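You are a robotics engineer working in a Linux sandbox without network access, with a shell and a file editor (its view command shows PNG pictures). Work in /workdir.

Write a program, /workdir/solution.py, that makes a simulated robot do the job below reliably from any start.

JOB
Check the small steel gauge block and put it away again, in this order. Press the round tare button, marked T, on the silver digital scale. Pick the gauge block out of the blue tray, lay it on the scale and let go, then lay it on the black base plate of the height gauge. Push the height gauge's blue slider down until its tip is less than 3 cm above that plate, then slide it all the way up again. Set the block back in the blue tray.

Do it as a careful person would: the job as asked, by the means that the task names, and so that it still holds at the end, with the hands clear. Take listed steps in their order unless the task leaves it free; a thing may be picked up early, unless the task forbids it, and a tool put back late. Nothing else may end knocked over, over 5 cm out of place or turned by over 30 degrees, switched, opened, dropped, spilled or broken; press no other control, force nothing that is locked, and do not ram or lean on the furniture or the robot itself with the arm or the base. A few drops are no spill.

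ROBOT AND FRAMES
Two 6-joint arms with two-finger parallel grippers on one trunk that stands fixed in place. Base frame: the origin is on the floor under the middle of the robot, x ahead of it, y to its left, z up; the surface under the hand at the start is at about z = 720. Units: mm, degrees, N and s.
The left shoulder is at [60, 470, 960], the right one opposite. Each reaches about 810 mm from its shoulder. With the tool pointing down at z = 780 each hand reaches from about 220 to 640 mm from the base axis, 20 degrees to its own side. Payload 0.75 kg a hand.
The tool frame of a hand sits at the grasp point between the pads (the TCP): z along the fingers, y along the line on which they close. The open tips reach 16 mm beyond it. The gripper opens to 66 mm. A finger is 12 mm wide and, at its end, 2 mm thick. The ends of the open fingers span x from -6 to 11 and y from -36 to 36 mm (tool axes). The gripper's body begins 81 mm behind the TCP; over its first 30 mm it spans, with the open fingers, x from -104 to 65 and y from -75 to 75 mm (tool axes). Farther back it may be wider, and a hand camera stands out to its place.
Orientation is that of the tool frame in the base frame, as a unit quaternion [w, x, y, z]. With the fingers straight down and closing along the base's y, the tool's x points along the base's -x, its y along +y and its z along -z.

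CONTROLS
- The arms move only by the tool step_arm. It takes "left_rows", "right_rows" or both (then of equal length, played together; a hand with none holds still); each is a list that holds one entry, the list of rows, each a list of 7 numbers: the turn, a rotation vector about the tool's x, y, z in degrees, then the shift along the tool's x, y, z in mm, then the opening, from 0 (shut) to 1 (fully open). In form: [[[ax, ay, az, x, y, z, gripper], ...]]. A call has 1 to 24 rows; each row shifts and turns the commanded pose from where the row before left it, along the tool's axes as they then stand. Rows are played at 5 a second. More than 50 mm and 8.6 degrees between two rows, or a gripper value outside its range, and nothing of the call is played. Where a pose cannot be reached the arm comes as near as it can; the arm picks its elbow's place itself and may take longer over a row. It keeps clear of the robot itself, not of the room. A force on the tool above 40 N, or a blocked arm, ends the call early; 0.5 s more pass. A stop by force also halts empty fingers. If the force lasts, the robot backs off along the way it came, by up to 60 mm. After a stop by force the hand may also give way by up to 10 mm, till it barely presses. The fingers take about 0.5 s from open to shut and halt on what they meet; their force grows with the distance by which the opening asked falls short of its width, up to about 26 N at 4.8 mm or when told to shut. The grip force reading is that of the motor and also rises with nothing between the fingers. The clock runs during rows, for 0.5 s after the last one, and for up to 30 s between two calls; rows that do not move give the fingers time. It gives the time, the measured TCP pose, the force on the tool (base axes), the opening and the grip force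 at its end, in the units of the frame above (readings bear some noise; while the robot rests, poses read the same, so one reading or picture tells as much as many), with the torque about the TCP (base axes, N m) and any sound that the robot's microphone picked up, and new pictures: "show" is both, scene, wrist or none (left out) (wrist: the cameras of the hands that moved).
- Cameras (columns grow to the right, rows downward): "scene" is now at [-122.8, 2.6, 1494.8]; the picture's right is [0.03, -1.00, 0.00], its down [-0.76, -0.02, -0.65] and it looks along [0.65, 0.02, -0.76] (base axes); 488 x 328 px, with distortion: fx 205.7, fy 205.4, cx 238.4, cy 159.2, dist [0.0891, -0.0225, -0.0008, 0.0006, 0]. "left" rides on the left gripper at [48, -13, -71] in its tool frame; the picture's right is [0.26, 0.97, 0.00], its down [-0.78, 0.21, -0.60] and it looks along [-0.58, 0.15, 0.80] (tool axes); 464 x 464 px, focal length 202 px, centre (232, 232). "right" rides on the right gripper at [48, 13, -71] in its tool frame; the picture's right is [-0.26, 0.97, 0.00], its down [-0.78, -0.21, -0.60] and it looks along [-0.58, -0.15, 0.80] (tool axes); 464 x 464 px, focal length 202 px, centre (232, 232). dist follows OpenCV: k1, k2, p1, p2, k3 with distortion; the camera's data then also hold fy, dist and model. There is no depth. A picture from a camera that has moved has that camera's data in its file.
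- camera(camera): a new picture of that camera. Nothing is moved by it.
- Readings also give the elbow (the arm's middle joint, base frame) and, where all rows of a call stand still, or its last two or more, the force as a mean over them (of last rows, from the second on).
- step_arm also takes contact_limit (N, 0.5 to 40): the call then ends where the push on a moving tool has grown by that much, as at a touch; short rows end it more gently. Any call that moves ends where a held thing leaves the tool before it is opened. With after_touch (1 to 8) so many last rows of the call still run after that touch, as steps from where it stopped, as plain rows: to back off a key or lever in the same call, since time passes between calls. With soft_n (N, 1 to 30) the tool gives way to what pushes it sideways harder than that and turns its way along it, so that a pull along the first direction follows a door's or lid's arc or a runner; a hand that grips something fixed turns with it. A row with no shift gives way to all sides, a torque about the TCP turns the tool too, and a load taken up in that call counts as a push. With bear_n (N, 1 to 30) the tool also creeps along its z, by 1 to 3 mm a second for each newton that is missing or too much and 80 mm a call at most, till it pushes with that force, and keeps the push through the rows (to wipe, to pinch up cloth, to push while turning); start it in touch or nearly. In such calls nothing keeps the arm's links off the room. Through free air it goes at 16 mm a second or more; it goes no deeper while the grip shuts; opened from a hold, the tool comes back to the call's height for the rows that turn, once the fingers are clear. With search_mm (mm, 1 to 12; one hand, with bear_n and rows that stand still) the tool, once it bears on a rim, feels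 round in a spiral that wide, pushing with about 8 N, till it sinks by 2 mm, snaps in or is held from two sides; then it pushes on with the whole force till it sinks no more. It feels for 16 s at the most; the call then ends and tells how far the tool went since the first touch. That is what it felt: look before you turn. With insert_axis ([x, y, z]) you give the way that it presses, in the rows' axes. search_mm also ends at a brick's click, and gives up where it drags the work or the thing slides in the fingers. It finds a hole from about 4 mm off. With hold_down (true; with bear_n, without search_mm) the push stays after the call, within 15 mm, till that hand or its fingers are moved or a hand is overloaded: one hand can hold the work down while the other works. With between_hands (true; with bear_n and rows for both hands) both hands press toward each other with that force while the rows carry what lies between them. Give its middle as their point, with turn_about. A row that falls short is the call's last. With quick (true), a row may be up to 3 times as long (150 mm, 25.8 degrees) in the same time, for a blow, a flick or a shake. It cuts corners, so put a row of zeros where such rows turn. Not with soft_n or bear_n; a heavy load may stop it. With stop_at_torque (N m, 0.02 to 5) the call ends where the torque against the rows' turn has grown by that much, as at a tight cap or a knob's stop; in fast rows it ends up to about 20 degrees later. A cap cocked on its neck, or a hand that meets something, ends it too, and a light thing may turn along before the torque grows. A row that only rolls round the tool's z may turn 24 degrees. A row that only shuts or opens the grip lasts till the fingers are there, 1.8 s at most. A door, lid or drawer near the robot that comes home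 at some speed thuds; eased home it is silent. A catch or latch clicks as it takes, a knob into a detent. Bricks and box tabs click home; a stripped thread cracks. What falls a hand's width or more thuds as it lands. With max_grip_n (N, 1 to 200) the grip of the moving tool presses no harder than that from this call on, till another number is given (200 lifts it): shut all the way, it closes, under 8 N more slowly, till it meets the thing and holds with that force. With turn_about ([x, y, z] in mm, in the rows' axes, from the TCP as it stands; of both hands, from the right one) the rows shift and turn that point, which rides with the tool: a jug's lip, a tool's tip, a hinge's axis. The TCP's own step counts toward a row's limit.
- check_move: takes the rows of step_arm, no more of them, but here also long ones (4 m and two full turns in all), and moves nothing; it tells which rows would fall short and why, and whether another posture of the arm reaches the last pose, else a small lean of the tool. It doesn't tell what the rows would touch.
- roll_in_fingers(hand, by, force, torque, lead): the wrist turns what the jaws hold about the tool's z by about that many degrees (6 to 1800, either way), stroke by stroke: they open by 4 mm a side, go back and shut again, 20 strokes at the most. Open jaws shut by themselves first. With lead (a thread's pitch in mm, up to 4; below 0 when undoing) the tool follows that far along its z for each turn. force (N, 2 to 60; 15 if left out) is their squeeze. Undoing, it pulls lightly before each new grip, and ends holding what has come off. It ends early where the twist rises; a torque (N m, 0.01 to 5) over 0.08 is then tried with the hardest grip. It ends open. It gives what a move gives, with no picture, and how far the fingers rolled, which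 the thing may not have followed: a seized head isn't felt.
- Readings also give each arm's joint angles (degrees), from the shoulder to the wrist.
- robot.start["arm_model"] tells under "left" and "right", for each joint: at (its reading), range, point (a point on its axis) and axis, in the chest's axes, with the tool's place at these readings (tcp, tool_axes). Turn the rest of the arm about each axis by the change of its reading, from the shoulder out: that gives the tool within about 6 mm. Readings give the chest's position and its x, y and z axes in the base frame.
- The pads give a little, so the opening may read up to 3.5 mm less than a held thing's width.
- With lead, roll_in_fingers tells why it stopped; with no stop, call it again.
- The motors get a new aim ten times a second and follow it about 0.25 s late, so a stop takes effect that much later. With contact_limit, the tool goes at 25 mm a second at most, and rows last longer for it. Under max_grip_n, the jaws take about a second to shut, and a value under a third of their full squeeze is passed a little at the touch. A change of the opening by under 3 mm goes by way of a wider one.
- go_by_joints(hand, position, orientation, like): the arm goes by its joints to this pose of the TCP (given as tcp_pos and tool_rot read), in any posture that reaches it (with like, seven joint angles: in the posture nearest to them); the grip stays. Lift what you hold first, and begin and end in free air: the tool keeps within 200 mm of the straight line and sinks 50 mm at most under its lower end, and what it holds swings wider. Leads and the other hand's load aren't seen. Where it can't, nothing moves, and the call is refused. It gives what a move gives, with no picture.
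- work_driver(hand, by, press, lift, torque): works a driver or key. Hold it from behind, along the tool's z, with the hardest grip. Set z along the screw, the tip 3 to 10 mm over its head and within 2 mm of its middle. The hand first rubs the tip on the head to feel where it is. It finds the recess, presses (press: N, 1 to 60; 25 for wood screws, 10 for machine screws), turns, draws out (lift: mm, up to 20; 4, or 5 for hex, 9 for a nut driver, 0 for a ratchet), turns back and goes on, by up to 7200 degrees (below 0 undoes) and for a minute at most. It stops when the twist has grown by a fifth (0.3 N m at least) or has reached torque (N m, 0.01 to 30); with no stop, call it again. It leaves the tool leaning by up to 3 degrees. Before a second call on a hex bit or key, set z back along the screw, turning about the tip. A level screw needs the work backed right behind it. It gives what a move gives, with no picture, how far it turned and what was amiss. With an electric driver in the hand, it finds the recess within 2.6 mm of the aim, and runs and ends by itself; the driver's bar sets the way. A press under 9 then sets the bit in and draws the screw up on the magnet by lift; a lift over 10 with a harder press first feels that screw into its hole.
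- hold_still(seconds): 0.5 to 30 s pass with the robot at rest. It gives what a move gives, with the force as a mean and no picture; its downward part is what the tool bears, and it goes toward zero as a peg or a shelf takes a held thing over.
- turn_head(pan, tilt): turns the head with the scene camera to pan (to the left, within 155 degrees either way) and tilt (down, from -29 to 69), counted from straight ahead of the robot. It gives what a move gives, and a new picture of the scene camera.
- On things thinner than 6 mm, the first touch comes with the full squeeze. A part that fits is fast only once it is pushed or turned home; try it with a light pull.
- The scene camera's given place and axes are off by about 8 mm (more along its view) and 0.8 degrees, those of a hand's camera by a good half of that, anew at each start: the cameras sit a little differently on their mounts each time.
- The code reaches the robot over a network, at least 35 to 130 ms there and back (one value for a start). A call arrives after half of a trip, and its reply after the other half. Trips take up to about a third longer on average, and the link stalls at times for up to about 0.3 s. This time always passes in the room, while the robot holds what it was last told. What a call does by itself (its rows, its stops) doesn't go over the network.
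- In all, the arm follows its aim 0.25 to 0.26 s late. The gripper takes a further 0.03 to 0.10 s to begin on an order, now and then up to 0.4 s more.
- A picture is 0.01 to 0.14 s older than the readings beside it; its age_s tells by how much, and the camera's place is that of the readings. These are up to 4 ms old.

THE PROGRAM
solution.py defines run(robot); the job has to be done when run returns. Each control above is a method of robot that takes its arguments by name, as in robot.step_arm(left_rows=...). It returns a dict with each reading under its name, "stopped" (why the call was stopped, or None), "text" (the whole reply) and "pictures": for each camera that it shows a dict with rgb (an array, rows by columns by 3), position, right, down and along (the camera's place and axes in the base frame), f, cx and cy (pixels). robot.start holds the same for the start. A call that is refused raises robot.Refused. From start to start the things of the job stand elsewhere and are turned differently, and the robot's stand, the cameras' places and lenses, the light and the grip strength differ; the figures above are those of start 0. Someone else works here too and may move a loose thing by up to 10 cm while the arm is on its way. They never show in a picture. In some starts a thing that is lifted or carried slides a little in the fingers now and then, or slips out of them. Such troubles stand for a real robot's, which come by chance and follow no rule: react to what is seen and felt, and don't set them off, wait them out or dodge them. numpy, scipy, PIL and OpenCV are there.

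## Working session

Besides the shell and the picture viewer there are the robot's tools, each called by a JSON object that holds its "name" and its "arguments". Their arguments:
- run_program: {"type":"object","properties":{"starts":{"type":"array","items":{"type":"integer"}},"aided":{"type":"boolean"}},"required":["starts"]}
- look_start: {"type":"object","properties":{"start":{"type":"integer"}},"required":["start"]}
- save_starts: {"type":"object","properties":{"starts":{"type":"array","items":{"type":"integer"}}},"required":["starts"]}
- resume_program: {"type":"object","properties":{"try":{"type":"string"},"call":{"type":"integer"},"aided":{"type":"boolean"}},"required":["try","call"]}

Start 0 reads:
t: 0.0
left_tcp_pos: [353.2, 224.9, 1072.1]
left_tool_rot: [-0.004, 0.0, 1.0, 0.004]
left_contact_force: [0.1, -0.1, 0.3]
left_moment: [-0.06, -0.02, -0.01]
left_grip_width: 65.9
left_finger_force: 0.1
left_joint angles: [39.9, 5.0, 0.0, 81.6, 0.0, 94.2, 39.9]
left_elbow: [124.6, 415.7, 1256.3]
right_tcp_pos: [283.9, -59.5, 1071.3]
right_tool_rot: [-0.003, 0.0, 1.0, -0.006]
right_contact_force: [0.1, -1.2, -1.1]
right_moment: [0.03, -0.03, 0.02]
right_grip_width: 66.2
right_finger_force: 0.2
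right_joint angles: [61.4, 24.1, 0.0, 54.1, 0.0, 102.6, 61.3]
right_elbow: [146.2, -315.5, 1210.0]
chest position: [-0.1, 0.1, 960.0]
chest axes: [[1.0, -0.0002, 0.0], [0.0002, 1.0, 0.0], [0.0, 0.0, 1.0]]
head pan, tilt: [1.7, 49.5]
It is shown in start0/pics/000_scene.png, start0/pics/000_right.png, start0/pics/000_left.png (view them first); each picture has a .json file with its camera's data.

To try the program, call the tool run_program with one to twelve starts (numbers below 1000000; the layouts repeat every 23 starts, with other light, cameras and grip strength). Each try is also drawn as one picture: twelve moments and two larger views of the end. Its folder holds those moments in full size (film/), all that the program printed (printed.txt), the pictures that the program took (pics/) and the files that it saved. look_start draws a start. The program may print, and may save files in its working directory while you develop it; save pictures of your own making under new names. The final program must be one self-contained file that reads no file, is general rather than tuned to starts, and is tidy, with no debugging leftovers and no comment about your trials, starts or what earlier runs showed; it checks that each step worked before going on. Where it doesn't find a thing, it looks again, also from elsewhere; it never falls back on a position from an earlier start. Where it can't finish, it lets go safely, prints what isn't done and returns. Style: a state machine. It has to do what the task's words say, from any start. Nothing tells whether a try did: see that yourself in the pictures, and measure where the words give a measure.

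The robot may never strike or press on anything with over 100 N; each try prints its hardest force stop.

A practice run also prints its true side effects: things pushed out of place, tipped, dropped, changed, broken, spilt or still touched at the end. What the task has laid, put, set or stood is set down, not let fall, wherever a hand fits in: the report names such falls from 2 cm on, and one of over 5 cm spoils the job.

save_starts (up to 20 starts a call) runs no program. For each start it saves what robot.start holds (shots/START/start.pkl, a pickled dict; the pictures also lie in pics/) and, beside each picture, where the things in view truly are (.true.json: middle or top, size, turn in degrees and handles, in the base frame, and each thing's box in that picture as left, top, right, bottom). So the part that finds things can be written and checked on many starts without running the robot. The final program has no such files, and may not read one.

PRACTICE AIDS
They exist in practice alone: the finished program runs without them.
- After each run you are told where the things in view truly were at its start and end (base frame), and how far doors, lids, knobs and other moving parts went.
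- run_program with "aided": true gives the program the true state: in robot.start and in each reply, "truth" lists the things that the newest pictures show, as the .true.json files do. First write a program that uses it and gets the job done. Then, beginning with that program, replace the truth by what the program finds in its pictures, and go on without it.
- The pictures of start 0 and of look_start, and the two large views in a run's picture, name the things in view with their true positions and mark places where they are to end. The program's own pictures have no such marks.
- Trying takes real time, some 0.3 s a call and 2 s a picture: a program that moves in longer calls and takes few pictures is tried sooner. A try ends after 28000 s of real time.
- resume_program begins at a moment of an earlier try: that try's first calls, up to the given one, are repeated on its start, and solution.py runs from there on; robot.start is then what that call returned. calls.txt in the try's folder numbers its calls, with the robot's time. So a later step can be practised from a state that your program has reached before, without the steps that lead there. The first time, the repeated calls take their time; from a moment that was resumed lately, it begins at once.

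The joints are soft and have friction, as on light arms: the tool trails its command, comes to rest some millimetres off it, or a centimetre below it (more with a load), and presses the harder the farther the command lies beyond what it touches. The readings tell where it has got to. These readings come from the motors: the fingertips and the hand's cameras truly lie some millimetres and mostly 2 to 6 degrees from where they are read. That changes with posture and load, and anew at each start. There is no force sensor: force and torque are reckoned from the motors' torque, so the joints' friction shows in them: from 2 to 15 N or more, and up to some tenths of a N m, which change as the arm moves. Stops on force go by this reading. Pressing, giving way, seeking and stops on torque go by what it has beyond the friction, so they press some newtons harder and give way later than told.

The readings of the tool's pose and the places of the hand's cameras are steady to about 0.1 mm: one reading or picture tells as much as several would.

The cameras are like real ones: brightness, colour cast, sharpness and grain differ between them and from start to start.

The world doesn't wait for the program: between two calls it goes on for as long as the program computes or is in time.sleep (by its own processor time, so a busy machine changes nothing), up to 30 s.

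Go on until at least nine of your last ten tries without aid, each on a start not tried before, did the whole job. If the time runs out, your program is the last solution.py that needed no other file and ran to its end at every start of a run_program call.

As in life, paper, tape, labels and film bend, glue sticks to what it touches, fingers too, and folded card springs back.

```bash
cd /workdir; ls -laR . | head -50; cat start0/pics/*.json; nproc; python3 -c "import cv2, scipy, numpy; print(cv2.__version__, scipy.__version__, numpy.__version__)"; pip list 2>/dev/null
```

```text
.:
total 16
drwxr-xr-x  4 agent agent 4096 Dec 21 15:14 .
drwxr-xr-x 22 root  root  4096 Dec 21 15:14 ..
drwxr-xr-x  2 agent agent 4096 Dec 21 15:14 pics
drwxr-xr-x  3 agent agent 4096 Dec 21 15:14 start0

./pics:
total 8
drwxr-xr-x 2 agent agent 4096 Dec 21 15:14 .
drwxr-xr-x 4 agent agent 4096 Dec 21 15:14 ..

./start0:
total 12
drwxr-xr-x 3 agent agent 4096 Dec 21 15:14 .
drwxr-xr-x 4 agent agent 4096 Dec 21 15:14 ..
drwxr-xr-x 2 agent agent 4096 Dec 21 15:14 pics

./start0/pics:
total 756
drwxr-xr-x 2 agent agent   4096 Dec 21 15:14 .
drwxr-xr-x 3 agent agent   4096 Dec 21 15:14 ..
-rw-r--r-- 1 agent agent    196 Jan  1  1970 000_left.json
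-rw-r--r-- 1 agent agent 264113 Jan  1  1970 000_left.png
-rw-r--r-- 1 agent agent    198 Jan  1  1970 000_right.json
-rw-r--r-- 1 agent agent 273918 Jan  1  1970 000_right.png
-rw-r--r-- 1 agent agent    273 Jan  1  1970 000_scene.json
-rw-r--r-- 1 agent agent 209587 Jan  1  1970 000_scene.png
{"position": [305.5, 211.1, 1142.5], "right": [-0.2548, 0.9669, 0.0106], "down": [0.7807, 0.1992, 0.5923], "along": [0.5706, 0.1591, -0.8057], "f": 202.0, "cx": 232.0, "cy": 232.0, "age_s": 0.042}{"position": [236.0, -45.7, 1142.1], "right": [0.2569, 0.9664, -0.0131], "down": [0.7786, -0.1988, 0.5953], "along": [0.5726, -0.1631, -0.8035], "f": 202.0, "cx": 232.0, "cy": 232.0, "age_s": 0.027}{"position": [-122.8, 2.6, 1494.8], "right": [0.0303, -0.9995, 0.0], "down": [-0.7602, -0.0231, -0.6493], "along": [0.649, 0.0197, -0.7605], "f": 205.7, "cx": 238.4, "cy": 159.2, "fy": 205.4, "dist": [0.0891, -0.0225, -0.0008, 0.0006, 0], "model": "radial", "age_s": 0.051}2
4.12.0 1.16.1 2.3.5
```

View /workdir/start0/pics/000_scene.png

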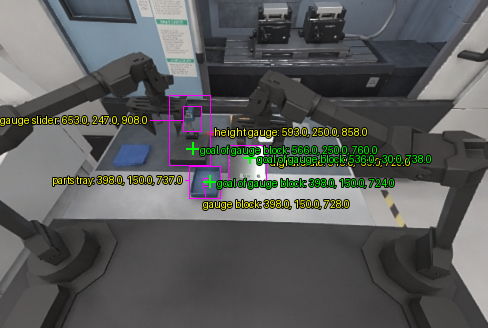

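View /workdir/start0/pics/000_right.png

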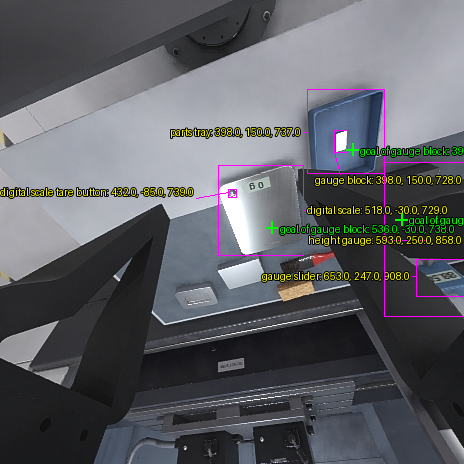

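View /workdir/start0/pics/000_left.png

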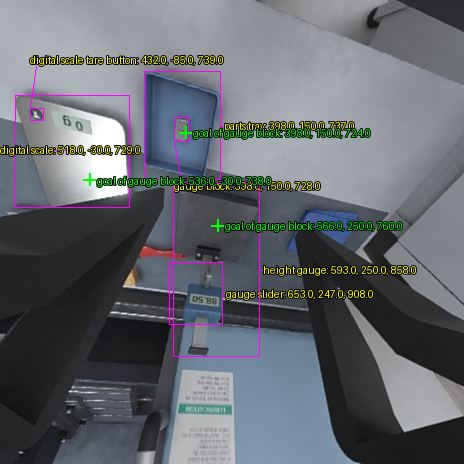

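{"name": "save_starts", "arguments": {"starts": [0,1,2,3,4,5,6,7,8,9,10,11,12,13,14,15,16,17,18,19]}}

```text
shots/0: start.pkl, pics/000_scene.true.json, pics/000_right.true.json, pics/000_left.true.json
shots/1: start.pkl, pics/000_scene.true.json, pics/000_right.true.json, pics/000_left.true.json
shots/2: start.pkl, pics/000_scene.true.json, pics/000_right.true.json, pics/000_left.true.json
shots/3: start.pkl, pics/000_scene.true.json, pics/000_right.true.json, pics/000_left.true.json
shots/4: start.pkl, pics/000_scene.true.json, pics/000_right.true.json, pics/000_left.true.json
shots/5: start.pkl, pics/000_scene.true.json, pics/000_right.true.json, pics/000_left.true.json
shots/6: start.pkl, pics/000_scene.true.json, pics/000_right.true.json, pics/000_left.true.json
shots/7: start.pkl, pics/000_scene.true.json, pics/000_right.true.json, pics/000_left.true.json
shots/8: start.pkl, pics/000_scene.true.json, pics/000_right.true.json, pics/000_left.true.json
shots/9: start.pkl, pics/000_scene.true.json, pics/000_right.true.json, pics/000_left.true.json
shots/10: start.pkl, pics/000_scene.true.json, pics/000_right.true.json, pics/000_left.true.json
shots/11: start.pkl, pics/000_scene.true.json, pics/000_right.true.json, pics/000_left.true.json
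shots/12: start.pkl, pics/000_scene.true.json, pics/000_right.true.json, pics/000_left.true.json
shots/13: start.pkl, pics/000_scene.true.json, pics/000_right.true.json, pics/000_left.true.json
shots/14: start.pkl, pics/000_scene.true.json, pics/000_right.true.json, pics/000_left.true.json
shots/15: start.pkl, pics/000_scene.true.json, pics/000_right.true.json, pics/000_left.true.json
shots/16: start.pkl, pics/000_scene.true.json, pics/000_right.true.json, pics/000_left.true.json
shots/17: start.pkl, pics/000_scene.true.json, pics/000_right.true.json, pics/000_left.true.json
shots/18: start.pkl, pics/000_scene.true.json, pics/000_right.true.json, pics/000_left.true.json
shots/19: start.pkl, pics/000_scene.true.json, pics/000_right.true.json, pics/000_left.true.json
```

{"name": "save_starts", "arguments": {"starts": [20,21,22,23,24,25,26,27,28,29,30,31,32,33,34,35,36,37,38,39]}}

```text
shots/20: start.pkl, pics/000_scene.true.json, pics/000_right.true.json, pics/000_left.true.json
shots/21: start.pkl, pics/000_scene.true.json, pics/000_right.true.json, pics/000_left.true.json
shots/22: start.pkl, pics/000_scene.true.json, pics/000_right.true.json, pics/000_left.true.json
shots/23: start.pkl, pics/000_scene.true.json, pics/000_right.true.json, pics/000_left.true.json
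shots/24: start.pkl, pics/000_scene.true.json, pics/000_right.true.json, pics/000_left.true.json
shots/25: start.pkl, pics/000_scene.true.json, pics/000_right.true.json, pics/000_left.true.json
shots/26: start.pkl, pics/000_scene.true.json, pics/000_right.true.json, pics/000_left.true.json
shots/27: start.pkl, pics/000_scene.true.json, pics/000_right.true.json, pics/000_left.true.json
shots/28: start.pkl, pics/000_scene.true.json, pics/000_right.true.json, pics/000_left.true.json
shots/29: start.pkl, pics/000_scene.true.json, pics/000_right.true.json, pics/000_left.true.json
shots/30: start.pkl, pics/000_scene.true.json, pics/000_right.true.json, pics/000_left.true.json
shots/31: start.pkl, pics/000_scene.true.json, pics/000_right.true.json, pics/000_left.true.json
shots/32: start.pkl, pics/000_scene.true.json, pics/000_right.true.json, pics/000_left.true.json
shots/33: start.pkl, pics/000_scene.true.json, pics/000_right.true.json, pics/000_left.true.json
shots/34: start.pkl, pics/000_scene.true.json, pics/000_right.true.json, pics/000_left.true.json
shots/35: start.pkl, pics/000_scene.true.json, pics/000_right.true.json, pics/000_left.true.json
shots/36: start.pkl, pics/000_scene.true.json, pics/000_right.true.json, pics/000_left.true.json
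shots/37: start.pkl, pics/000_scene.true.json, pics/000_right.true.json, pics/000_left.true.json
shots/38: start.pkl, pics/000_scene.true.json, pics/000_right.true.json, pics/000_left.true.json
shots/39: start.pkl, pics/000_scene.true.json, pics/000_right.true.json, pics/000_left.true.json
```

```bash
cd /workdir; ls shots/0 shots/0/pics; cat shots/0/pics/*.true.json; python3 -c "
import pickle
s=pickle.load(open('shots/0/start.pkl','rb'))
for k,v in s.items():
    if k=='pictures':
        for c,p in v.items(): print(c,{a:(b if a!='rgb' else b.shape) for a,b in p.items()})
    else: print(k,repr(v))
"
```

```text
shots/0:
pics
start.pkl

shots/0/pics:
000_left.json
000_left.png
000_left.true.json
000_right.json
000_right.png
000_right.true.json
000_scene.json
000_scene.png
000_scene.true.json
{"time_s": 0.0, "things": [{"name": "digital scale tare button", "centre": [432.0, -85.0, 739.0], "handles": [[432.0, -85.0, 741.0]], "moves": "slides", "axis": [0.0, 0.0, -1.0], "now": -0.0, "shut_open": [0.0, 2.0], "box": [30, 108, 43, 120]}, {"name": "gauge block", "centre": [398.0, 150.0, 728.0], "size": [20.0, 35.0, 9.0], "yaw": -90.0, "tilt": 0, "foot_top_z": [724.0, 733.0], "box": [174, 117, 188, 141]}, {"name": "digital scale pan", "top": [536.0, -30.0, 738.0], "size": [146.0, 140.0], "yaw": -90.0}, {"name": "height gauge plate", "top": [566.0, 250.0, 760.0], "size": [150.0, 120.0], "yaw": -90.0}, {"name": "gauge slider", "centre": [653.0, 247.0, 908.0], "handles": [[654.0, 200.0, 908.0]], "moves": "slides", "axis": [0.0, 0.0, -1.0], "now": 1.5, "shut_open": [0.0, 90.0], "box": [169, 262, 222, 324]}, {"name": "parts tray", "top": [398.0, 150.0, 724.0], "size": [139.0, 109.0], "yaw": 0.0}, {"name": "parts tray", "centre": [398.0, 150.0, 737.0], "size": [145.0, 115.0, 35.0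], "yaw": 0.0, "tilt": 0, "foot_top_z": [720.0, 755.0], "box": [144, 71, 220, 179]}, {"name": "height gauge", "centre": [593.0, 250.0, 858.0], "size": [170.0, 180.0, 276.0], "yaw": -90.0, "tilt": 0, "foot_top_z": [720.0, 996.0], "box": [173, 183, 259, 356]}, {"name": "digital scale", "centre": [518.0, -30.0, 729.0], "size": [170.0, 220.0, 18.0], "yaw": -90.0, "tilt": 0, "foot_top_z": [720.0, 738.0], "box": [15, 95, 129, 207]}]}{"time_s": 0.0, "things": [{"name": "digital scale tare button", "centre": [432.0, -85.0, 739.0], "handles": [[432.0, -85.0, 741.0]], "moves": "slides", "axis": [0.0, 0.0, -1.0], "now": -0.0, "shut_open": [0.0, 2.0], "box": [228, 189, 236, 197]}, {"name": "gauge block", "centre": [398.0, 150.0, 728.0], "size": [20.0, 35.0, 9.0], "yaw": -90.0, "tilt": 0, "foot_top_z": [724.0, 733.0], "box": [334, 130, 347, 152]}, {"name": "digital scale pan", "top": [536.0, -30.0, 738.0], "size": [146.0, 140.0], "yaw": -90.0}, {"name": "height gauge plate", "top": [566.0, 250.0, 760.0], "size": [150.0, 120.0], "yaw": -90.0}, {"name": "gauge slider", "centre": [653.0, 247.0, 908.0], "handles": [[654.0, 200.0, 908.0]], "moves": "slides", "axis": [0.0, 0.0, -1.0], "now": 1.5, "shut_open": [0.0, 90.0], "box": [416, 259, 464, 296]}, {"name": "parts tray", "top": [398.0, 150.0, 724.0], "size": [139.0, 109.0], "yaw": 0.0}, {"name": "parts tray", "centre": [398.0, 150.0, 737.0], "size": [145.0, 115.0, 35.0], "yaw": 0.0, "tilt": 0, "foot_top_z": [720.0, 755.0], "box": [307, 89, 384, 173]}, {"name": "height gauge", "centre": [593.0, 250.0, 858.0], "size": [170.0, 180.0, 276.0], "yaw": -90.0, "tilt": 0, "foot_top_z": [720.0, 996.0], "box": [384, 162, 464, 316]}, {"name": "digital scale", "centre": [518.0, -30.0, 729.0], "size": [170.0, 220.0, 18.0], "yaw": -90.0, "tilt": 0, "foot_top_z":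 [720.0, 738.0], "box": [218, 165, 303, 255]}]}{"time_s": 0.0, "things": [{"name": "digital scale tare button", "centre": [432.0, -85.0, 739.0], "handles": [[432.0, -85.0, 741.0]], "moves": "slides", "axis": [0.0, 0.0, -1.0], "now": -0.0, "shut_open": [0.0, 2.0]}, {"name": "gauge block", "centre": [398.0, 150.0, 728.0], "size": [20.0, 35.0, 9.0], "yaw": -90.0, "tilt": 0, "foot_top_z": [724.0, 733.0], "box": [203, 178, 209, 186]}, {"name": "digital scale pan", "top": [536.0, -30.0, 738.0], "size": [146.0, 140.0], "yaw": -90.0}, {"name": "height gauge plate", "top": [566.0, 250.0, 760.0], "size": [150.0, 120.0], "yaw": -90.0}, {"name": "gauge slider", "centre": [653.0, 247.0, 908.0], "handles": [[654.0, 200.0, 908.0]], "moves": "slides", "axis": [0.0, 0.0, -1.0], "now": 1.5, "shut_open": [0.0, 90.0], "box": [183, 106, 201, 131]}, {"name": "parts tray", "top": [398.0, 150.0, 724.0], "size": [139.0, 109.0], "yaw": 0.0}, {"name": "parts tray", "centre": [398.0, 150.0, 737.0], "size": [145.0, 115.0, 35.0], "yaw": 0.0, "tilt": 0, "foot_top_z": [720.0, 755.0], "box": [189, 166, 220, 198]}, {"name": "height gauge", "centre": [593.0, 250.0, 858.0], "size": [170.0, 180.0, 276.0], "yaw": -90.0, "tilt": 0, "foot_top_z": [720.0, 996.0], "box": [169, 95, 210, 165]}, {"name": "digital scale", "centre": [518.0, -30.0, 729.0], "size": [170.0, 220.0, 18.0], "yaw": -90.0, "tilt": 0, "foot_top_z": [720.0, 738.0], "box": [228, 145, 266, 182]}]}stopped None
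text 't: 0.0\nleft_tcp_pos: [353.2, 224.9, 1072.1]\nleft_tool_rot: [-0.004, 0.0, 1.0, 0.004]\nleft_contact_force: [0.1, -0.1, 0.3]\nleft_moment: [-0.06, -0.02, -0.01]\nleft_grip_width: 65.9\nleft_finger_force: 0.1\nleft_joint angles: [39.9, 5.0, 0.0, 81.6, 0.0, 94.2, 39.9]\nleft_elbow: [124.6, 415.7, 1256.3]\nright_tcp_pos: [283.9, -59.5, 1071.3]\nright_tool_rot: [-0.003, 0.0, 1.0, -0.006]\nright_contact_force: [0.1, -1.2, -1.1]\nright_moment: [0.03, -0.03, 0.02]\nright_grip_width: 66.2\nright_finger_force: 0.2\nright_joint angles: [61.4, 24.1, 0.0, 54.1, 0.0, 102.6, 61.3]\nright_elbow: [146.2, -315.5, 1210.0]\nchest position: [-0.1, 0.1, 960.0]\nchest axes: [[1.0, -0.0002, 0.0], [0.0002, 1.0, 0.0], [0.0, 0.0, 1.0]]\nhead pan, tilt: [1.7, 49.5]'
t 0.0
left_tcp_pos [353.2, 224.9, 1072.1]
left_tool_rot [-0.004, 0.0, 1.0, 0.004]
left_contact_force [0.1, -0.1, 0.3]
left_moment [-0.06, -0.02, -0.01]
left_grip_width 65.9
left_finger_force 0.1
left_joint angles [39.9, 5.0, 0.0, 81.6, 0.0, 94.2, 39.9]
left_elbow [124.6, 415.7, 1256.3]
right_tcp_pos [283.9, -59.5, 1071.3]
right_tool_rot [-0.003, 0.0, 1.0, -0.006]
right_contact_force [0.1, -1.2, -1.1]
right_moment [0.03, -0.03, 0.02]
right_grip_width 66.2
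right_finger_force 0.2
right_joint angles [61.4, 24.1, 0.0, 54.1, 0.0, 102.6, 61.3]
right_elbow [146.2, -315.5, 1210.0]
chest position [-0.1, 0.1, 960.0]
chest axes [[1.0, -0.0002, 0.0], [0.0002, 1.0, 0.0], [0.0, 0.0, 1.0]]
head pan, tilt [1.7, 49.5]
scene {'position': array([-122.8,    2.6, 1494.8]), 'right': array([ 0.0303, -0.9995,  0.    ]), 'down': array([-0.7602, -0.0231, -0.6493]), 'along': array([ 0.649 ,  0.0197, -0.7605]), 'f': 205.7, 'cx': 238.4, 'cy': 159.2, 'fy': 205.4, 'dist': array([ 0.0891, -0.0225, -0.0008,  0.0006,  0.    ]), 'model': 'radial', 'age_s': 0.051, 'rgb': (328, 488, 3)}
right {'position': array([ 236. ,  -45.7, 1142.1]), 'right': array([ 0.2569,  0.9664, -0.0131]), 'down': array([ 0.7786, -0.1988,  0.5953]), 'along': array([ 0.5726, -0.1631, -0.8035]), 'f': 202.0, 'cx': 232.0, 'cy': 232.0, 'age_s': 0.027, 'rgb': (464, 464, 3)}
left {'position': array([ 305.5,  211.1, 1142.5]), 'right': array([-0.2548,  0.9669,  0.0106]), 'down': array([0.7807, 0.1992, 0.5923]), 'along': array([ 0.5706,  0.1591, -0.8057]), 'f': 202.0, 'cx': 232.0, 'cy': 232.0, 'age_s': 0.042, 'rgb': (464, 464, 3)}
arm_model {'left': {'at': [39.9, 4.95, 0.0, 81.56, -0.03, 94.24, 39.87], 'range': [[-175.0, 175.0], [-104.0, 70.0], [0.0, 0.0], [2.0, 178.0], [-175.0, 175.0], [-105.0, 126.0], [-175.0, 175.0]], 'point': [[60.0, 470.0, -48.0], [60.0, 470.0, 0.0], [60.0, 470.0, 0.0], [125.4, 415.3, 293.7], [278.5, 287.3, 305.9], [355.1, 223.2, 312.0], [354.1, 224.2, 207.2]], 'axis': [[0.0, 0.0, -1.0], [0.6415, 0.7671, 0.0], [0.0, 0.0, 0.0], [0.6415, 0.7671, 0.0], [-0.7657, 0.6403, -0.0608], [0.6415, 0.7672, 0.0004], [0.0099, -0.0088, 0.9999]], 'slides': [False, False, False, False, False, False, False], 'tcp': [353.2, 225.0, 112.2], 'tool_axes': [[-1.0, -0.0003, 0.0091], [-0.0002, 1.0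, 0.0088], [-0.0091, 0.0088, -0.9999]]}, 'right': {'at': [61.39, 24.08, 0.0, 54.14, 0.02, 102.59, 61.32], 'range': [[-175.0, 175.0], [-104.0, 70.0], [0.0, 0.0], [2.0, 178.0], [-175.0, 175.0], [-105.0, 126.0], [-175.0, 175.0]], 'point': [[60.0, -470.0, -48.1], [60.0, -470.0, 0.0], [60.0, -470.0, 0.0], [144.6, -314.8, 249.6], [238.4, -142.9, 290.5], [285.3, -57.0, 310.9], [284.5, -58.3, 206.1]], 'axis': [[0.0, 0.0, 1.0], [-0.8779, 0.4789, 0.0], [0.0, 0.0, 0.0], [-0.8779, 0.4789, 0.0], [0.4688, 0.8594, 0.2042], [-0.8779, 0.4788, 0.0003], [-0.0069, -0.0121, -0.9999]], 'slides': [False, False, False, False, False, False, False], 'tcp': [284.0, -59.4, 111.2], 'tool_axes': [[-1.0, -0.0005, 0.0062], [-0.0006, 0.9999, -0.0121], [-0.0061, -0.0121, -0.9999]]}}
```

```bash
cd /workdir; mkdir -p dev; cat > dev/summ.py <<'E'
import json,pickle,glob,sys
import numpy as np
for i in range(40):
    T={}
    for c in ['scene','left','right']:
        for t in json.load(open(f'shots/{i}/pics/000_{c}.true.json'))['things']:
            k=t['name']+('_top' if 'top' in t else '')
            T[k]=t
    s=pickle.load(open(f'shots/{i}/start.pkl','rb'))
    def f(k):
        if k not in T: return '-'
        t=T[k]
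        return f"{t.get('centre',t.get('top'))} y{t.get('yaw','')} s{t.get('size','')}"
    print(i,'L',s['left_tcp_pos'],'R',s['right_tcp_pos'],'head',s['head pan, tilt'],'chest',s['chest position'])
    print('   blk',f('gauge block'),'tray',f('parts tray'))
    print('   scale',f('digital scale'),'btn',f('digital scale tare button'), 'pan',f('digital scale pan_top'))
    print('   hg',f('height gauge'),'plate',f('height gauge plate_top'),'sl',T.get('gauge slider'))
    print('   ',[k for k in T if k not in ['gauge block','parts tray','parts tray_top','digital scale','digital scale tare button','digital scale pan_top','height gauge','height gauge plate_top','gauge slider']])
E
python3 dev/summ.py | sed 's/\.0\b//g'
```

```text
0 L [353.2, 224.9, 1072.1] R [283.9, -59.5, 1071.3] head [1.7, 49.5] chest [-0.1, 0.1, 960]
   blk [398, 150, 728] y-90 s[20, 35, 9] tray [398, 150, 737] y0 s[145, 115, 35]
   scale [518, -30, 729] y-90 s[170, 220, 18] btn [432, -85, 739] y s pan [536, -30, 738] y-90 s[146, 140]
   hg [593, 250, 858] y-90 s[170, 180, 276] plate [566, 250, 760] y-90 s[150, 120] sl {'name': 'gauge slider', 'centre': [653, 247, 908], 'handles': [[654, 200, 908]], 'moves': 'slides', 'axis': [0, 0, -1], 'now': 1.5, 'shut_open': [0, 90], 'box': [416, 259, 464, 296]}
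    []
1 L [264.8, 118.7, 1072.5] R [277.9, -85.2, 1102.3] head [18.3, 48.5] chest [-0.1, -0.1, 960]
   blk [300, 85, 728] y-90 s[20, 35, 9] tray [300, 85, 737] y0 s[145, 115, 35]
   scale [420, -95, 729] y-90 s[170, 220, 18] btn [334, -150, 739] y s pan [438, -95, 738] y-90 s[146, 140]
   hg [495, 185, 858] y-90 s[170, 180, 276] plate [468, 185, 760] y-90 s[150, 120] sl {'name': 'gauge slider', 'centre': [555, 182, 908], 'handles': [[556, 135, 908]], 'moves': 'slides', 'axis': [0, 0, -1], 'now': 1.5, 'shut_open': [0, 90], 'box': [395, 249, 452, 273]}
    []
2 L [301.6, 291, 1157.5] R [289.8, -16.3, 1070.7] head [12, 44.3] chest [-0, 0, 960.1]
   blk [416, 200, 728] y-90 s[20, 35, 9] tray [416, 200, 737] y0 s[145, 115, 35]
   scale [536, 20, 729] y-90 s[170, 220, 18] btn [450, -35, 739] y s pan [554, 20, 738] y-90 s[146, 140]
   hg - plate [584, 300, 760] y-90 s[150, 120] sl {'name': 'gauge slider', 'centre': [671, 297, 908], 'handles': [[672, 250, 908]], 'moves': 'slides', 'axis': [0, 0, -1], 'now': 1.5, 'shut_open': [0, 90], 'box': [440, 276, 464, 308]}
    []
3 L [291, 301.3, 1134.4] R [290.5, -8.5, 1069.7] head [7.4, 51.7] chest [-0.1, -0, 959.9]
   blk [350, 195, 728] y-90 s[20, 35, 9] tray [350, 195, 737] y0 s[145, 115, 35]
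   scale [470, 15, 729] y-90 s[170, 220, 18] btn [384, -40, 739] y s pan [488, 15, 738] y-90 s[146, 140]
   hg - plate [518, 295, 760] y-90 s[150, 120] sl {'name': 'gauge slider', 'centre': [605, 292, 908], 'handles': [[606, 245, 908]], 'moves': 'slides', 'axis': [0, 0, -1], 'now': 1.5, 'shut_open': [0, 90], 'box': [432, 289, 464, 313]}
    []
4 L [317.7, 308.2, 1074] R [289.9, -17.6, 1070.2] head [-1.6, 57.7] chest [-0.1, 0.2, 960]
   blk [330, 200, 728] y-90 s[20, 35, 9] tray [330, 200, 737] y0 s[145, 115, 35]
   scale [450, 20, 729] y-90 s[170, 220, 18] btn [364, -35, 739] y s pan [468, 20, 738] y-90 s[146, 140]
   hg [525, 300, 858] y-90 s[170, 180, 276] plate [498, 300, 760] y-90 s[150, 120] sl {'name': 'gauge slider', 'centre': [585, 297, 908], 'handles': [[586, 250, 908]], 'moves': 'slides', 'axis': [0, 0, -1], 'now': 1.5, 'shut_open': [0, 90], 'box': [417, 250, 453, 279]}
    []
5 L [396.7, 469.8, 1112.5] R [311.3, -411.9, 1117] head [-14.8, 41.8] chest [0, -0, 959.9]
   blk [464, -181, 728] y-135 s[20, 35, 9] tray -
   scale [422, -393, 729] y-135 s[170, 220, 18] btn [322, -371, 739] y s pan [434, -406, 738] y-135 s[146, 140]
   hg - plate [653, -229, 760] y-135 s[150, 120] sl {'name': 'gauge slider', 'centre': [713, -293, 908], 'handles': [[680, -327, 908]], 'moves': 'slides', 'axis': [0, 0, -1], 'now': 1.5, 'shut_open': [0, 90], 'box': [308, 291, 358, 333]}
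    ['milled part']
6 L [386, 448.6, 1135.3] R [395.8, -469.3, 1036.1] head [8.8, 39.7] chest [-0, 0, 959.9]
   blk [400, 321, 728] y-90 s[20, 35, 9] tray [400, 321, 737] y0 s[145, 115, 35]
   scale - btn [434, 86, 739] y s pan [538, 141, 738] y-90 s[146, 140]
   hg [595, 421, 858] y-90 s[170, 180, 276] plate [568, 421, 760] y-90 s[150, 120] sl {'name': 'gauge slider', 'centre': [655, 418, 908], 'handles': [[656, 371, 908]], 'moves': 'slides', 'axis': [0, 0, -1], 'now': 1.5, 'shut_open': [0, 90]}
    []
7 L [270.5, 104.8, 1071.7] R [270.2, -105.6, 1071.8] head [15.2, 47.2] chest [-0, -0, 960]
   blk [300, 48, 728] y-90 s[20, 35, 9] tray [300, 48, 737] y0 s[145, 115, 35]
   scale [420, -132, 729] y-90 s[170, 220, 18] btn [334, -187, 739] y s pan [438, -132, 738] y-90 s[146, 140]
   hg [495, 148, 858] y-90 s[170, 180, 276] plate [468, 148, 760] y-90 s[150, 120] sl {'name': 'gauge slider', 'centre': [555, 145, 908], 'handles': [[556, 98, 908]], 'moves': 'slides', 'axis': [0, 0, -1], 'now': 1.5, 'shut_open': [0, 90], 'box': [398, 258, 464, 294]}
    []
8 L [310.6, 171.1, 1072.5] R [283.1, -64, 1070.9] head [0.2, 50.9] chest [0.2, -0, 959.8]
   blk [350, 79, 728] y-90 s[20, 35, 9] tray [350, 79, 737] y0 s[145, 115, 35]
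   scale [470, -101, 729] y-90 s[170, 220, 18] btn [384, -156, 739] y s pan [488, -101, 738] y-90 s[146, 140]
   hg [545, 179, 858] y-90 s[170, 180, 276] plate [518, 179, 760] y-90 s[150, 120] sl {'name': 'gauge slider', 'centre': [605, 176, 908], 'handles': [[606, 129, 908]], 'moves': 'slides', 'axis': [0, 0, -1], 'now': 1.5, 'shut_open': [0, 90]}
    []
9 L [314.4, 164.3, 1072.4] R [274.1, -94.6, 1072] head [-6.1, 48.1] chest [0.1, -0.3, 960.1]
   blk [350, 86, 728] y-90 s[20, 35, 9] tray [350, 86, 737] y0 s[145, 115, 35]
   scale [470, -94, 729] y-90 s[170, 220, 18] btn [384, -149, 739] y s pan [488, -94, 738] y-90 s[146, 140]
   hg [545, 186, 858] y-90 s[170, 180, 276] plate [518, 186, 760] y-90 s[150, 120] sl {'name': 'gauge slider', 'centre': [605, 183, 908], 'handles': [[606, 136, 908]], 'moves': 'slides', 'axis': [0, 0, -1], 'now': 1.5, 'shut_open': [0, 90], 'box': [421, 262, 464, 305]}
    []
10 L [311.1, 413.2, 1145.6] R [395.7, -470.8, 1036.2] head [27.8, 48.1] chest [0.1, 0.1, 960]
   blk [253, 313, 728] y-45 s[20, 35, 9] tray [253, 313, 737] y45 s[145, 115, 35]
   scale - btn [443, 170, 739] y s pan [478, 283, 738] y-45 s[146, 140]
   hg [320, 521, 858] y-45 s[170, 180, 276] plate [301, 502, 760] y-45 s[150, 120] sl {'name': 'gauge slider', 'centre': [365, 561, 908], 'handles': [[399, 529, 908]], 'moves': 'slides', 'axis': [0, 0, -1], 'now': 1.5, 'shut_open': [0, 90]}
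    []
11 L [323.2, 266.6, 1126.6] R [287.3, -40.4, 1070.8] head [13.1, 50] chest [0, 0, 959.9]
   blk [400, 202, 728] y-90 s[20, 35, 9] tray [400, 202, 737] y0 s[145, 115, 35]
   scale [520, 22, 729] y-90 s[170, 220, 18] btn [434, -33, 739] y s pan [538, 22, 738] y-90 s[146, 140]
   hg - plate [568, 302, 760] y-90 s[150, 120] sl {'name': 'gauge slider', 'centre': [655, 299, 908], 'handles': [[656, 252, 908]], 'moves': 'slides', 'axis': [0, 0, -1], 'now': 1.5, 'shut_open': [0, 90], 'box': [435, 271, 464, 304]}
    []
12 L [265.3, 324.3, 1179.5] R [395.9, -469.3, 1036.1] head [2.2, 55.6] chest [-0.1, -0, 960.3]
   blk [400, 300, 728] y-90 s[20, 35, 9] tray -
   scale - btn [434, 65, 739] y s pan [538, 120, 738] y-90 s[146, 140]
   hg - plate [568, 400, 760] y-90 s[150, 120] sl {'name': 'gauge slider', 'centre': [655, 397, 908], 'handles': [[656, 350, 908]], 'moves': 'slides', 'axis': [0, 0, -1], 'now': 1.5, 'shut_open': [0, 90]}
    []
13 L [261.6, 404.5, 1153.8] R [396.1, -469.6, 1036.7] head [12.5, 52.2] chest [0, 0, 959.9]
   blk [350, 329, 728] y-90 s[20, 35, 9] tray [350, 329, 737] y0 s[145, 115, 35]
   scale - btn [384, 94, 739] y s pan [488, 149, 738] y-90 s[146, 140]
   hg - plate [518, 429, 760] y-90 s[150, 120] sl {'name': 'gauge slider', 'centre': [605, 426, 908], 'handles': [[606, 379, 908]], 'moves': 'slides', 'axis': [0, 0, -1], 'now': 1.5, 'shut_open': [0, 90]}
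    []
14 L [276.1, 88.7, 1071.1] R [308.3, -173.4, 1071.8] head [13.6, 49.3] chest [0.1, 0, 960]
   blk [387, 34, 728] y-135 s[20, 35, 9] tray [387, 34, 737] y-45 s[145, 115, 35]
   scale [345, -178, 729] y-135 s[170, 220, 18] btn [245, -156, 739] y s pan [358, -191, 738] y-135 s[146, 140]
   hg - plate [577, -14, 760] y-135 s[150, 120] sl {'name': 'gauge slider', 'centre': [636, -78, 908], 'handles': [[604, -112, 908]], 'moves': 'slides', 'axis': [0, 0, -1], 'now': 1.5, 'shut_open': [0, 90], 'box': [283, 250, 336, 308]}
    ['aluminium blank', 'chip brush']
15 L [283.6, 212.7, 1119.6] R [289.6, -15.7, 1070.3] head [11.5, 51.9] chest [0, -0.1, 959.9]
   blk [350, 201, 728] y-90 s[20, 35, 9] tray [350, 201, 737] y0 s[145, 115, 35]
   scale [470, 21, 729] y-90 s[170, 220, 18] btn [384, -34, 739] y s pan [488, 21, 738] y-90 s[146, 140]
   hg - plate [518, 301, 760] y-90 s[150, 120] sl {'name': 'gauge slider', 'centre': [605, 298, 908], 'handles': [[606, 251, 908]], 'moves': 'slides', 'axis': [0, 0, -1], 'now': 1.5, 'shut_open': [0, 90], 'box': [411, 290, 464, 322]}
    []
16 L [287.3, 43.2, 1070.7] R [356.5, -219.4, 1072] head [10.7, 54.1] chest [-0.2, 0.1, 960]
   blk [392, 39, 728] y-135 s[20, 35, 9] tray [392, 39, 737] y-45 s[145, 115, 35]
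   scale [350, -173, 729] y-135 s[170, 220, 18] btn [250, -151, 739] y s pan [363, -186, 738] y-135 s[146, 140]
   hg - plate [582, -9, 760] y-135 s[150, 120] sl {'name': 'gauge slider', 'centre': [641, -73, 908], 'handles': [[609, -107, 908]], 'moves': 'slides', 'axis': [0, 0, -1], 'now': 1.5, 'shut_open': [0, 90], 'box': [315, 259, 369, 302]}
    ['aluminium blank', 'chip brush']
17 L [313.8, 164.4, 1071.8] R [263.9, -120.6, 1072.6] head [17.2, 47.4] chest [0.2, 0.1, 959.9]
   blk [300, 69, 728] y-90 s[20, 35, 9] tray [300, 69, 737] y0 s[145, 115, 35]
   scale [420, -111, 729] y-90 s[170, 220, 18] btn [334, -166, 739] y s pan [438, -111, 738] y-90 s[146, 140]
   hg [495, 169, 858] y-90 s[170, 180, 276] plate [468, 169, 760] y-90 s[150, 120] sl {'name': 'gauge slider', 'centre': [555, 166, 908], 'handles': [[556, 119, 908]], 'moves': 'slides', 'axis': [0, 0, -1], 'now': 1.5, 'shut_open': [0, 90], 'box': [418, 275, 464, 310]}
    []
18 L [313.6, 165.8, 1122] R [273.7, -96.5, 1071.5] head [22.9, 42.2] chest [0.1, -0, 959.9]
   blk [350, 94, 728] y-90 s[20, 35, 9] tray [350, 94, 737] y0 s[145, 115, 35]
   scale [470, -86, 729] y-90 s[170, 220, 18] btn [384, -141, 739] y s pan [488, -86, 738] y-90 s[146, 140]
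   hg [545, 194, 858] y-90 s[170, 180, 276] plate [518, 194, 760] y-90 s[150, 120] sl {'name': 'gauge slider', 'centre': [605, 191, 908], 'handles': [[606, 144, 908]], 'moves': 'slides', 'axis': [0, 0, -1], 'now': 1.5, 'shut_open': [0, 90]}
    []
19 L [280.1, 362.6, 1193.5] R [395.7, -470.6, 1036.3] head [21.4, 43] chest [0.2, 0.1, 960]
   blk [350, 270, 728] y-90 s[20, 35, 9] tray -
   scale - btn [384, 35, 739] y s pan [488, 90, 738] y-90 s[146, 140]
   hg - plate [518, 370, 760] y-90 s[150, 120] sl {'name': 'gauge slider', 'centre': [605, 367, 908], 'handles': [[606, 320, 908]], 'moves': 'slides', 'axis': [0, 0, -1], 'now': 1.5, 'shut_open': [0, 90]}
    []
20 L [290.4, 301.5, 1121.8] R [396, -469.3, 1036.9] head [-3, 58.5] chest [0, 0.1, 959.8]
   blk [290, 200, 728] y-90 s[20, 35, 9] tray [290, 200, 737] y0 s[145, 115, 35]
   scale - btn [324, -35, 739] y s pan [428, 20, 738] y-90 s[146, 140]
   hg [485, 300, 858] y-90 s[170, 180, 276] plate [458, 300, 760] y-90 s[150, 120] sl {'name': 'gauge slider', 'centre': [545, 297, 908], 'handles': [[546, 250, 908]], 'moves': 'slides', 'axis': [0, 0, -1], 'now': 1.5, 'shut_open': [0, 90]}
    ['milled part']
21 L [285.2, 306.9, 1170.7] R [287.6, -36.9, 1070.7] head [2.3, 58.9] chest [-0, -0.1, 960]
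   blk [341, 200, 728] y-90 s[20, 35, 9] tray [341, 200, 737] y0 s[145, 115, 35]
   scale [461, 20, 729] y-90 s[170, 220, 18] btn [375, -35, 739] y s pan [479, 20, 738] y-90 s[146, 140]
   hg - plate [509, 300, 760] y-90 s[150, 120] sl {'name': 'gauge slider', 'centre': [596, 297, 908], 'handles': [[597, 250, 908]], 'moves': 'slides', 'axis': [0, 0, -1], 'now': 1.5, 'shut_open': [0, 90], 'box': [427, 287, 457, 302]}
    []
22 L [309.1, 282.7, 1104.5] R [286.1, -47.3, 1070.7] head [8.9, 51] chest [0.1, -0, 960.1]
   blk [300, 150, 728] y-90 s[20, 35, 9] tray [300, 150, 737] y0 s[145, 115, 35]
   scale [420, -30, 729] y-90 s[170, 220, 18] btn [334, -85, 739] y s pan [438, -30, 738] y-90 s[146, 140]
   hg [495, 250, 858] y-90 s[170, 180, 276] plate [468, 250, 760] y-90 s[150, 120] sl {'name': 'gauge slider', 'centre': [555, 247, 908], 'handles': [[556, 200, 908]], 'moves': 'slides', 'axis': [0, 0, -1], 'now': 1.5, 'shut_open': [0, 90], 'box': [417, 270, 464, 293]}
    []
23 L [303.1, 184.4, 1108.2] R [278.4, -82, 1071.3] head [11.2, 40.5] chest [-0.2, -0, 960]
   blk [398, 150, 728] y-90 s[20, 35, 9] tray [398, 150, 737] y0 s[145, 115, 35]
   scale [518, -30, 729] y-90 s[170, 220, 18] btn [432, -85, 739] y s pan [536, -30, 738] y-90 s[146, 140]
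   hg - plate [566, 250, 760] y-90 s[150, 120] sl {'name': 'gauge slider', 'centre': [653, 247, 908], 'handles': [[654, 200, 908]], 'moves': 'slides', 'axis': [0, 0, -1], 'now': 1.5, 'shut_open': [0, 90], 'box': [428, 241, 464, 295]}
    []
24 L [312.6, 167.4, 1106.4] R [279.4, -78.4, 1072] head [-1.5, 59.7] chest [0, 0, 959.9]
   blk [300, 85, 728] y-90 s[20, 35, 9] tray [300, 85, 737] y0 s[145, 115, 35]
   scale [420, -95, 729] y-90 s[170, 220, 18] btn [334, -150, 739] y s pan [438, -95, 738] y-90 s[146, 140]
   hg [495, 185, 858] y-90 s[170, 180, 276] plate [468, 185, 760] y-90 s[150, 120] sl {'name': 'gauge slider', 'centre': [555, 182, 908], 'handles': [[556, 135, 908]], 'moves': 'slides', 'axis': [0, 0, -1], 'now': 1.5, 'shut_open': [0, 90], 'box': [419, 270, 464, 284]}
    []
25 L [287.5, 207.8, 1111.4] R [290.1, -6, 1070.2] head [-5.7, 53.2] chest [0.1, 0.2, 960]
   blk [416, 200, 728] y-90 s[20, 35, 9] tray [416, 200, 737] y0 s[145, 115, 35]
   scale [536, 20, 729] y-90 s[170, 220, 18] btn [450, -35, 739] y s pan [554, 20, 738] y-90 s[146, 140]
   hg - plate [584, 300, 760] y-90 s[150, 120] sl {'name': 'gauge slider', 'centre': [671, 297, 908], 'handles': [[672, 250, 908]], 'moves': 'slides', 'axis': [0, 0, -1], 'now': 1.5, 'shut_open': [0, 90], 'box': [441, 286, 464, 307]}
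    []
26 L [336.4, 249.2, 1073.1] R [290.2, -7.1, 1070.8] head [13.9, 46.2] chest [0.1, 0, 959.9]
   blk [350, 195, 728] y-90 s[20, 35, 9] tray [350, 195, 737] y0 s[145, 115, 35]
   scale [470, 15, 729] y-90 s[170, 220, 18] btn [384, -40, 739] y s pan [488, 15, 738] y-90 s[146, 140]
   hg [545, 295, 858] y-90 s[170, 180, 276] plate [518, 295, 760] y-90 s[150, 120] sl {'name': 'gauge slider', 'centre': [605, 292, 908], 'handles': [[606, 245, 908]], 'moves': 'slides', 'axis': [0, 0, -1], 'now': 1.5, 'shut_open': [0, 90], 'box': [439, 262, 464, 300]}
    []
27 L [289.4, 302.5, 1178.5] R [396.2, -469.5, 1036.8] head [18.8, 44.9] chest [0.1, 0.1, 960]
   blk [330, 200, 728] y-90 s[20, 35, 9] tray -
   scale - btn [364, -35, 739] y s pan [468, 20, 738] y-90 s[146, 140]
   hg - plate [498, 300, 760] y-90 s[150, 120] sl {'name': 'gauge slider', 'centre': [585, 297, 908], 'handles': [[586, 250, 908]], 'moves': 'slides', 'axis': [0, 0, -1], 'now': 1.5, 'shut_open': [0, 90]}
    []
28 L [396.7, 469.5, 1114.1] R [314.8, -409.4, 1118.5] head [-7.6, 46] chest [0, -0.2, 960.1]
   blk [464, -181, 728] y-135 s[20, 35, 9] tray -
   scale [422, -393, 729] y-135 s[170, 220, 18] btn [322, -371, 739] y s pan [434, -406, 738] y-135 s[146, 140]
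   hg - plate [653, -229, 760] y-135 s[150, 120] sl {'name': 'gauge slider', 'centre': [713, -293, 908], 'handles': [[680, -327, 908]], 'moves': 'slides', 'axis': [0, 0, -1], 'now': 1.5, 'shut_open': [0, 90], 'box': [306, 276, 354, 328]}
    ['milled part']
29 L [312.8, 455.2, 1109.6] R [395.7, -469.4, 1036.1] head [7.8, 40.9] chest [0, 0, 959.9]
   blk [400, 321, 728] y-90 s[20, 35, 9] tray [400, 321, 737] y0 s[145, 115, 35]
   scale - btn [434, 86, 739] y s pan [538, 141, 738] y-90 s[146, 140]
   hg - plate [568, 421, 760] y-90 s[150, 120] sl {'name': 'gauge slider', 'centre': [655, 418, 908], 'handles': [[656, 371, 908]], 'moves': 'slides', 'axis': [0, 0, -1], 'now': 1.5, 'shut_open': [0, 90]}
    []
30 L [269.1, 109, 1071.4] R [270, -106.5, 1071.7] head [-13.2, 50.8] chest [-0.1, 0.1, 960]
   blk [300, 48, 728] y-90 s[20, 35, 9] tray [300, 48, 737] y0 s[145, 115, 35]
   scale [420, -132, 729] y-90 s[170, 220, 18] btn [334, -187, 739] y s pan [438, -132, 738] y-90 s[146, 140]
   hg [495, 148, 858] y-90 s[170, 180, 276] plate [468, 148, 760] y-90 s[150, 120] sl {'name': 'gauge slider', 'centre': [555, 145, 908], 'handles': [[556, 98, 908]], 'moves': 'slides', 'axis': [0, 0, -1], 'now': 1.5, 'shut_open': [0, 90], 'box': [418, 251, 464, 284]}
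    []
31 L [349.8, 230.5, 1072.6] R [270.2, -106.3, 1071.8] head [-6.5, 48] chest [0.1, 0.1, 960.1]
   blk [350, 79, 728] y-90 s[20, 35, 9] tray [350, 79, 737] y0 s[145, 115, 35]
   scale [470, -101, 729] y-90 s[170, 220, 18] btn [384, -156, 739] y s pan [488, -101, 738] y-90 s[146, 140]
   hg [545, 179, 858] y-90 s[170, 180, 276] plate [518, 179, 760] y-90 s[150, 120] sl {'name': 'gauge slider', 'centre': [605, 176, 908], 'handles': [[606, 129, 908]], 'moves': 'slides', 'axis': [0, 0, -1], 'now': 1.5, 'shut_open': [0, 90], 'box': [409, 278, 461, 316]}
    []
32 L [310.9, 170.6, 1072.3] R [271.5, -101.7, 1072.5] head [15.6, 49.5] chest [0.2, 0.2, 960]
   blk [350, 86, 728] y-90 s[20, 35, 9] tray [350, 86, 737] y0 s[145, 115, 35]
   scale [470, -94, 729] y-90 s[170, 220, 18] btn [384, -149, 739] y s pan [488, -94, 738] y-90 s[146, 140]
   hg [545, 186, 858] y-90 s[170, 180, 276] plate [518, 186, 760] y-90 s[150, 120] sl {'name': 'gauge slider', 'centre': [605, 183, 908], 'handles': [[606, 136, 908]], 'moves': 'slides', 'axis': [0, 0, -1], 'now': 1.5, 'shut_open': [0, 90], 'box': [415, 263, 461, 300]}
    []
33 L [282.5, 359.6, 1190.2] R [395.8, -470.8, 1036.2] head [33, 56.4] chest [-0, 0.2, 960.2]
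   blk [253, 313, 728] y-45 s[20, 35, 9] tray -
   scale - btn [443, 170, 739] y s pan [478, 283, 738] y-45 s[146, 140]
   hg - plate [301, 502, 760] y-45 s[150, 120] sl {'name': 'gauge slider', 'centre': [365, 561, 908], 'handles': [[399, 529, 908]], 'moves': 'slides', 'axis': [0, 0, -1], 'now': 1.5, 'shut_open': [0, 90]}
    []
34 L [332.8, 254.3, 1096.3] R [284.6, -55.7, 1070.9] head [16.8, 53.3] chest [-0.1, 0, 960]
   blk [400, 202, 728] y-90 s[20, 35, 9] tray [400, 202, 737] y0 s[145, 115, 35]
   scale [520, 22, 729] y-90 s[170, 220, 18] btn [434, -33, 739] y s pan [538, 22, 738] y-90 s[146, 140]
   hg [595, 302, 858] y-90 s[170, 180, 276] plate [568, 302, 760] y-90 s[150, 120] sl {'name': 'gauge slider', 'centre': [655, 299, 908], 'handles': [[656, 252, 908]], 'moves': 'slides', 'axis': [0, 0, -1], 'now': 1.5, 'shut_open': [0, 90], 'box': [441, 287, 459, 300]}
    []
35 L [367.9, 424.8, 1123.1] R [395.8, -469.3, 1036.2] head [36.9, 50.6] chest [0.1, -0.1, 960]
   blk [400, 300, 728] y-90 s[20, 35, 9] tray [400, 300, 737] y0 s[145, 115, 35]
   scale - btn [434, 65, 739] y s pan [538, 120, 738] y-90 s[146, 140]
   hg [595, 400, 858] y-90 s[170, 180, 276] plate [568, 400, 760] y-90 s[150, 120] sl {'name': 'gauge slider', 'centre': [655, 397, 908], 'handles': [[656, 350, 908]], 'moves': 'slides', 'axis': [0, 0, -1], 'now': 1.5, 'shut_open': [0, 90]}
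    []
36 L [338.2, 378.7, 1109] R [396, -469.9, 1036.9] head [40.1, 41.9] chest [0.1, 0.1, 960.2]
   blk [350, 329, 728] y-90 s[20, 35, 9] tray [350, 329, 737] y0 s[145, 115, 35]
   scale - btn [384, 94, 739] y s pan [488, 149, 738] y-90 s[146, 140]
   hg [545, 429, 858] y-90 s[170, 180, 276] plate [518, 429, 760] y-90 s[150, 120] sl {'name': 'gauge slider', 'centre': [605, 426, 908], 'handles': [[606, 379, 908]], 'moves': 'slides', 'axis': [0, 0, -1], 'now': 1.5, 'shut_open': [0, 90]}
    []
37 L [288, 35.5, 1070.1] R [350, -228.7, 1072.1] head [-11.7, 46.2] chest [-0.1, 0, 959.9]
   blk [387, 34, 728] y-135 s[20, 35, 9] tray [387, 34, 737] y-45 s[145, 115, 35]
   scale [345, -178, 729] y-135 s[170, 220, 18] btn [245, -156, 739] y s pan [358, -191, 738] y-135 s[146, 140]
   hg [596, -33, 858] y-135 s[170, 180, 276] plate [577, -14, 760] y-135 s[150, 120] sl {'name': 'gauge slider', 'centre': [636, -78, 908], 'handles': [[604, -112, 908]], 'moves': 'slides', 'axis': [0, 0, -1], 'now': 1.5, 'shut_open': [0, 90], 'box': [318, 254, 352, 294]}
    ['aluminium blank', 'chip brush']
38 L [425.1, 347.5, 1071.7] R [395.9, -470.6, 1036.5] head [22, 48.5] chest [-0, 0, 959.8]
   blk [350, 201, 728] y-90 s[20, 35, 9] tray [350, 201, 737] y0 s[145, 115, 35]
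   scale - btn - pan [488, 21, 738] y-90 s[146, 140]
   hg [545, 301, 858] y-90 s[170, 180, 276] plate [518, 301, 760] y-90 s[150, 120] sl {'name': 'gauge slider', 'centre': [605, 298, 908], 'handles': [[606, 251, 908]], 'moves': 'slides', 'axis': [0, 0, -1], 'now': 1.5, 'shut_open': [0, 90]}
    ['wiping cloth']
39 L [283.7, 62, 1071.2] R [291.6, -201.6, 1116.8] head [12.3, 55] chest [-0.1, 0.1, 959.9]
   blk [392, 39, 728] y-135 s[20, 35, 9] tray [392, 39, 737] y-45 s[145, 115, 35]
   scale [350, -173, 729] y-135 s[170, 220, 18] btn [250, -151, 739] y s pan [363, -186, 738] y-135 s[146, 140]
   hg - plate [582, -9, 760] y-135 s[150, 120] sl {'name': 'gauge slider', 'centre': [641, -73, 908], 'handles': [[609, -107, 908]], 'moves': 'slides', 'axis': [0, 0, -1], 'now': 1.5, 'shut_open': [0, 90], 'box': [300, 258, 350, 310]}
    ['aluminium blank']
```

```bash
cd /workdir; cat > dev/mont.py <<'E'
import sys,cv2,numpy as np
def mont(files,out,cols,scale=1.0,labels=None):
    ims=[cv2.imread(f) if isinstance(f,str) else f for f in files]
    ims=[cv2.resize(i,None,fx=scale,fy=scale,interpolation=cv2.INTER_CUBIC) if scale!=1 else i for i in ims]
    h=max(i.shape[0] for i in ims); w=max(i.shape[1] for i in ims)
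    rows=(len(ims)+cols-1)//cols
    M=np.zeros((rows*h,cols*w,3),np.uint8)
    for k,i in enumerate(ims):
        r,c=divmod(k,cols); M[r*h:r*h+i.shape[0],c*w:c*w+i.shape[1]]=i
        l=labels[k] if labels else (files[k][-28:] if isinstance(files[k],str) else str(k))
        cv2.putText(M,str(l),(c*w+3,r*h+14),0,0.45,(0,255,255),1)
    cv2.imwrite(out,M)
if __name__=='__main__':
    mont(sys.argv[4:],sys.argv[1],int(sys.argv[2]),float(sys.argv[3]))
E
mkdir -p v; python3 dev/mont.py v/a.png 4 1 $(for i in 0 1 2 3 4 5 6 7 8 9 10 11 12 13 14 15; do echo shots/$i/pics/000_scene.png; done)
python3 dev/mont.py v/b.png 2 2 shots/0/pics/000_left.png shots/0/pics/000_right.png
```

```text
(no output)
```

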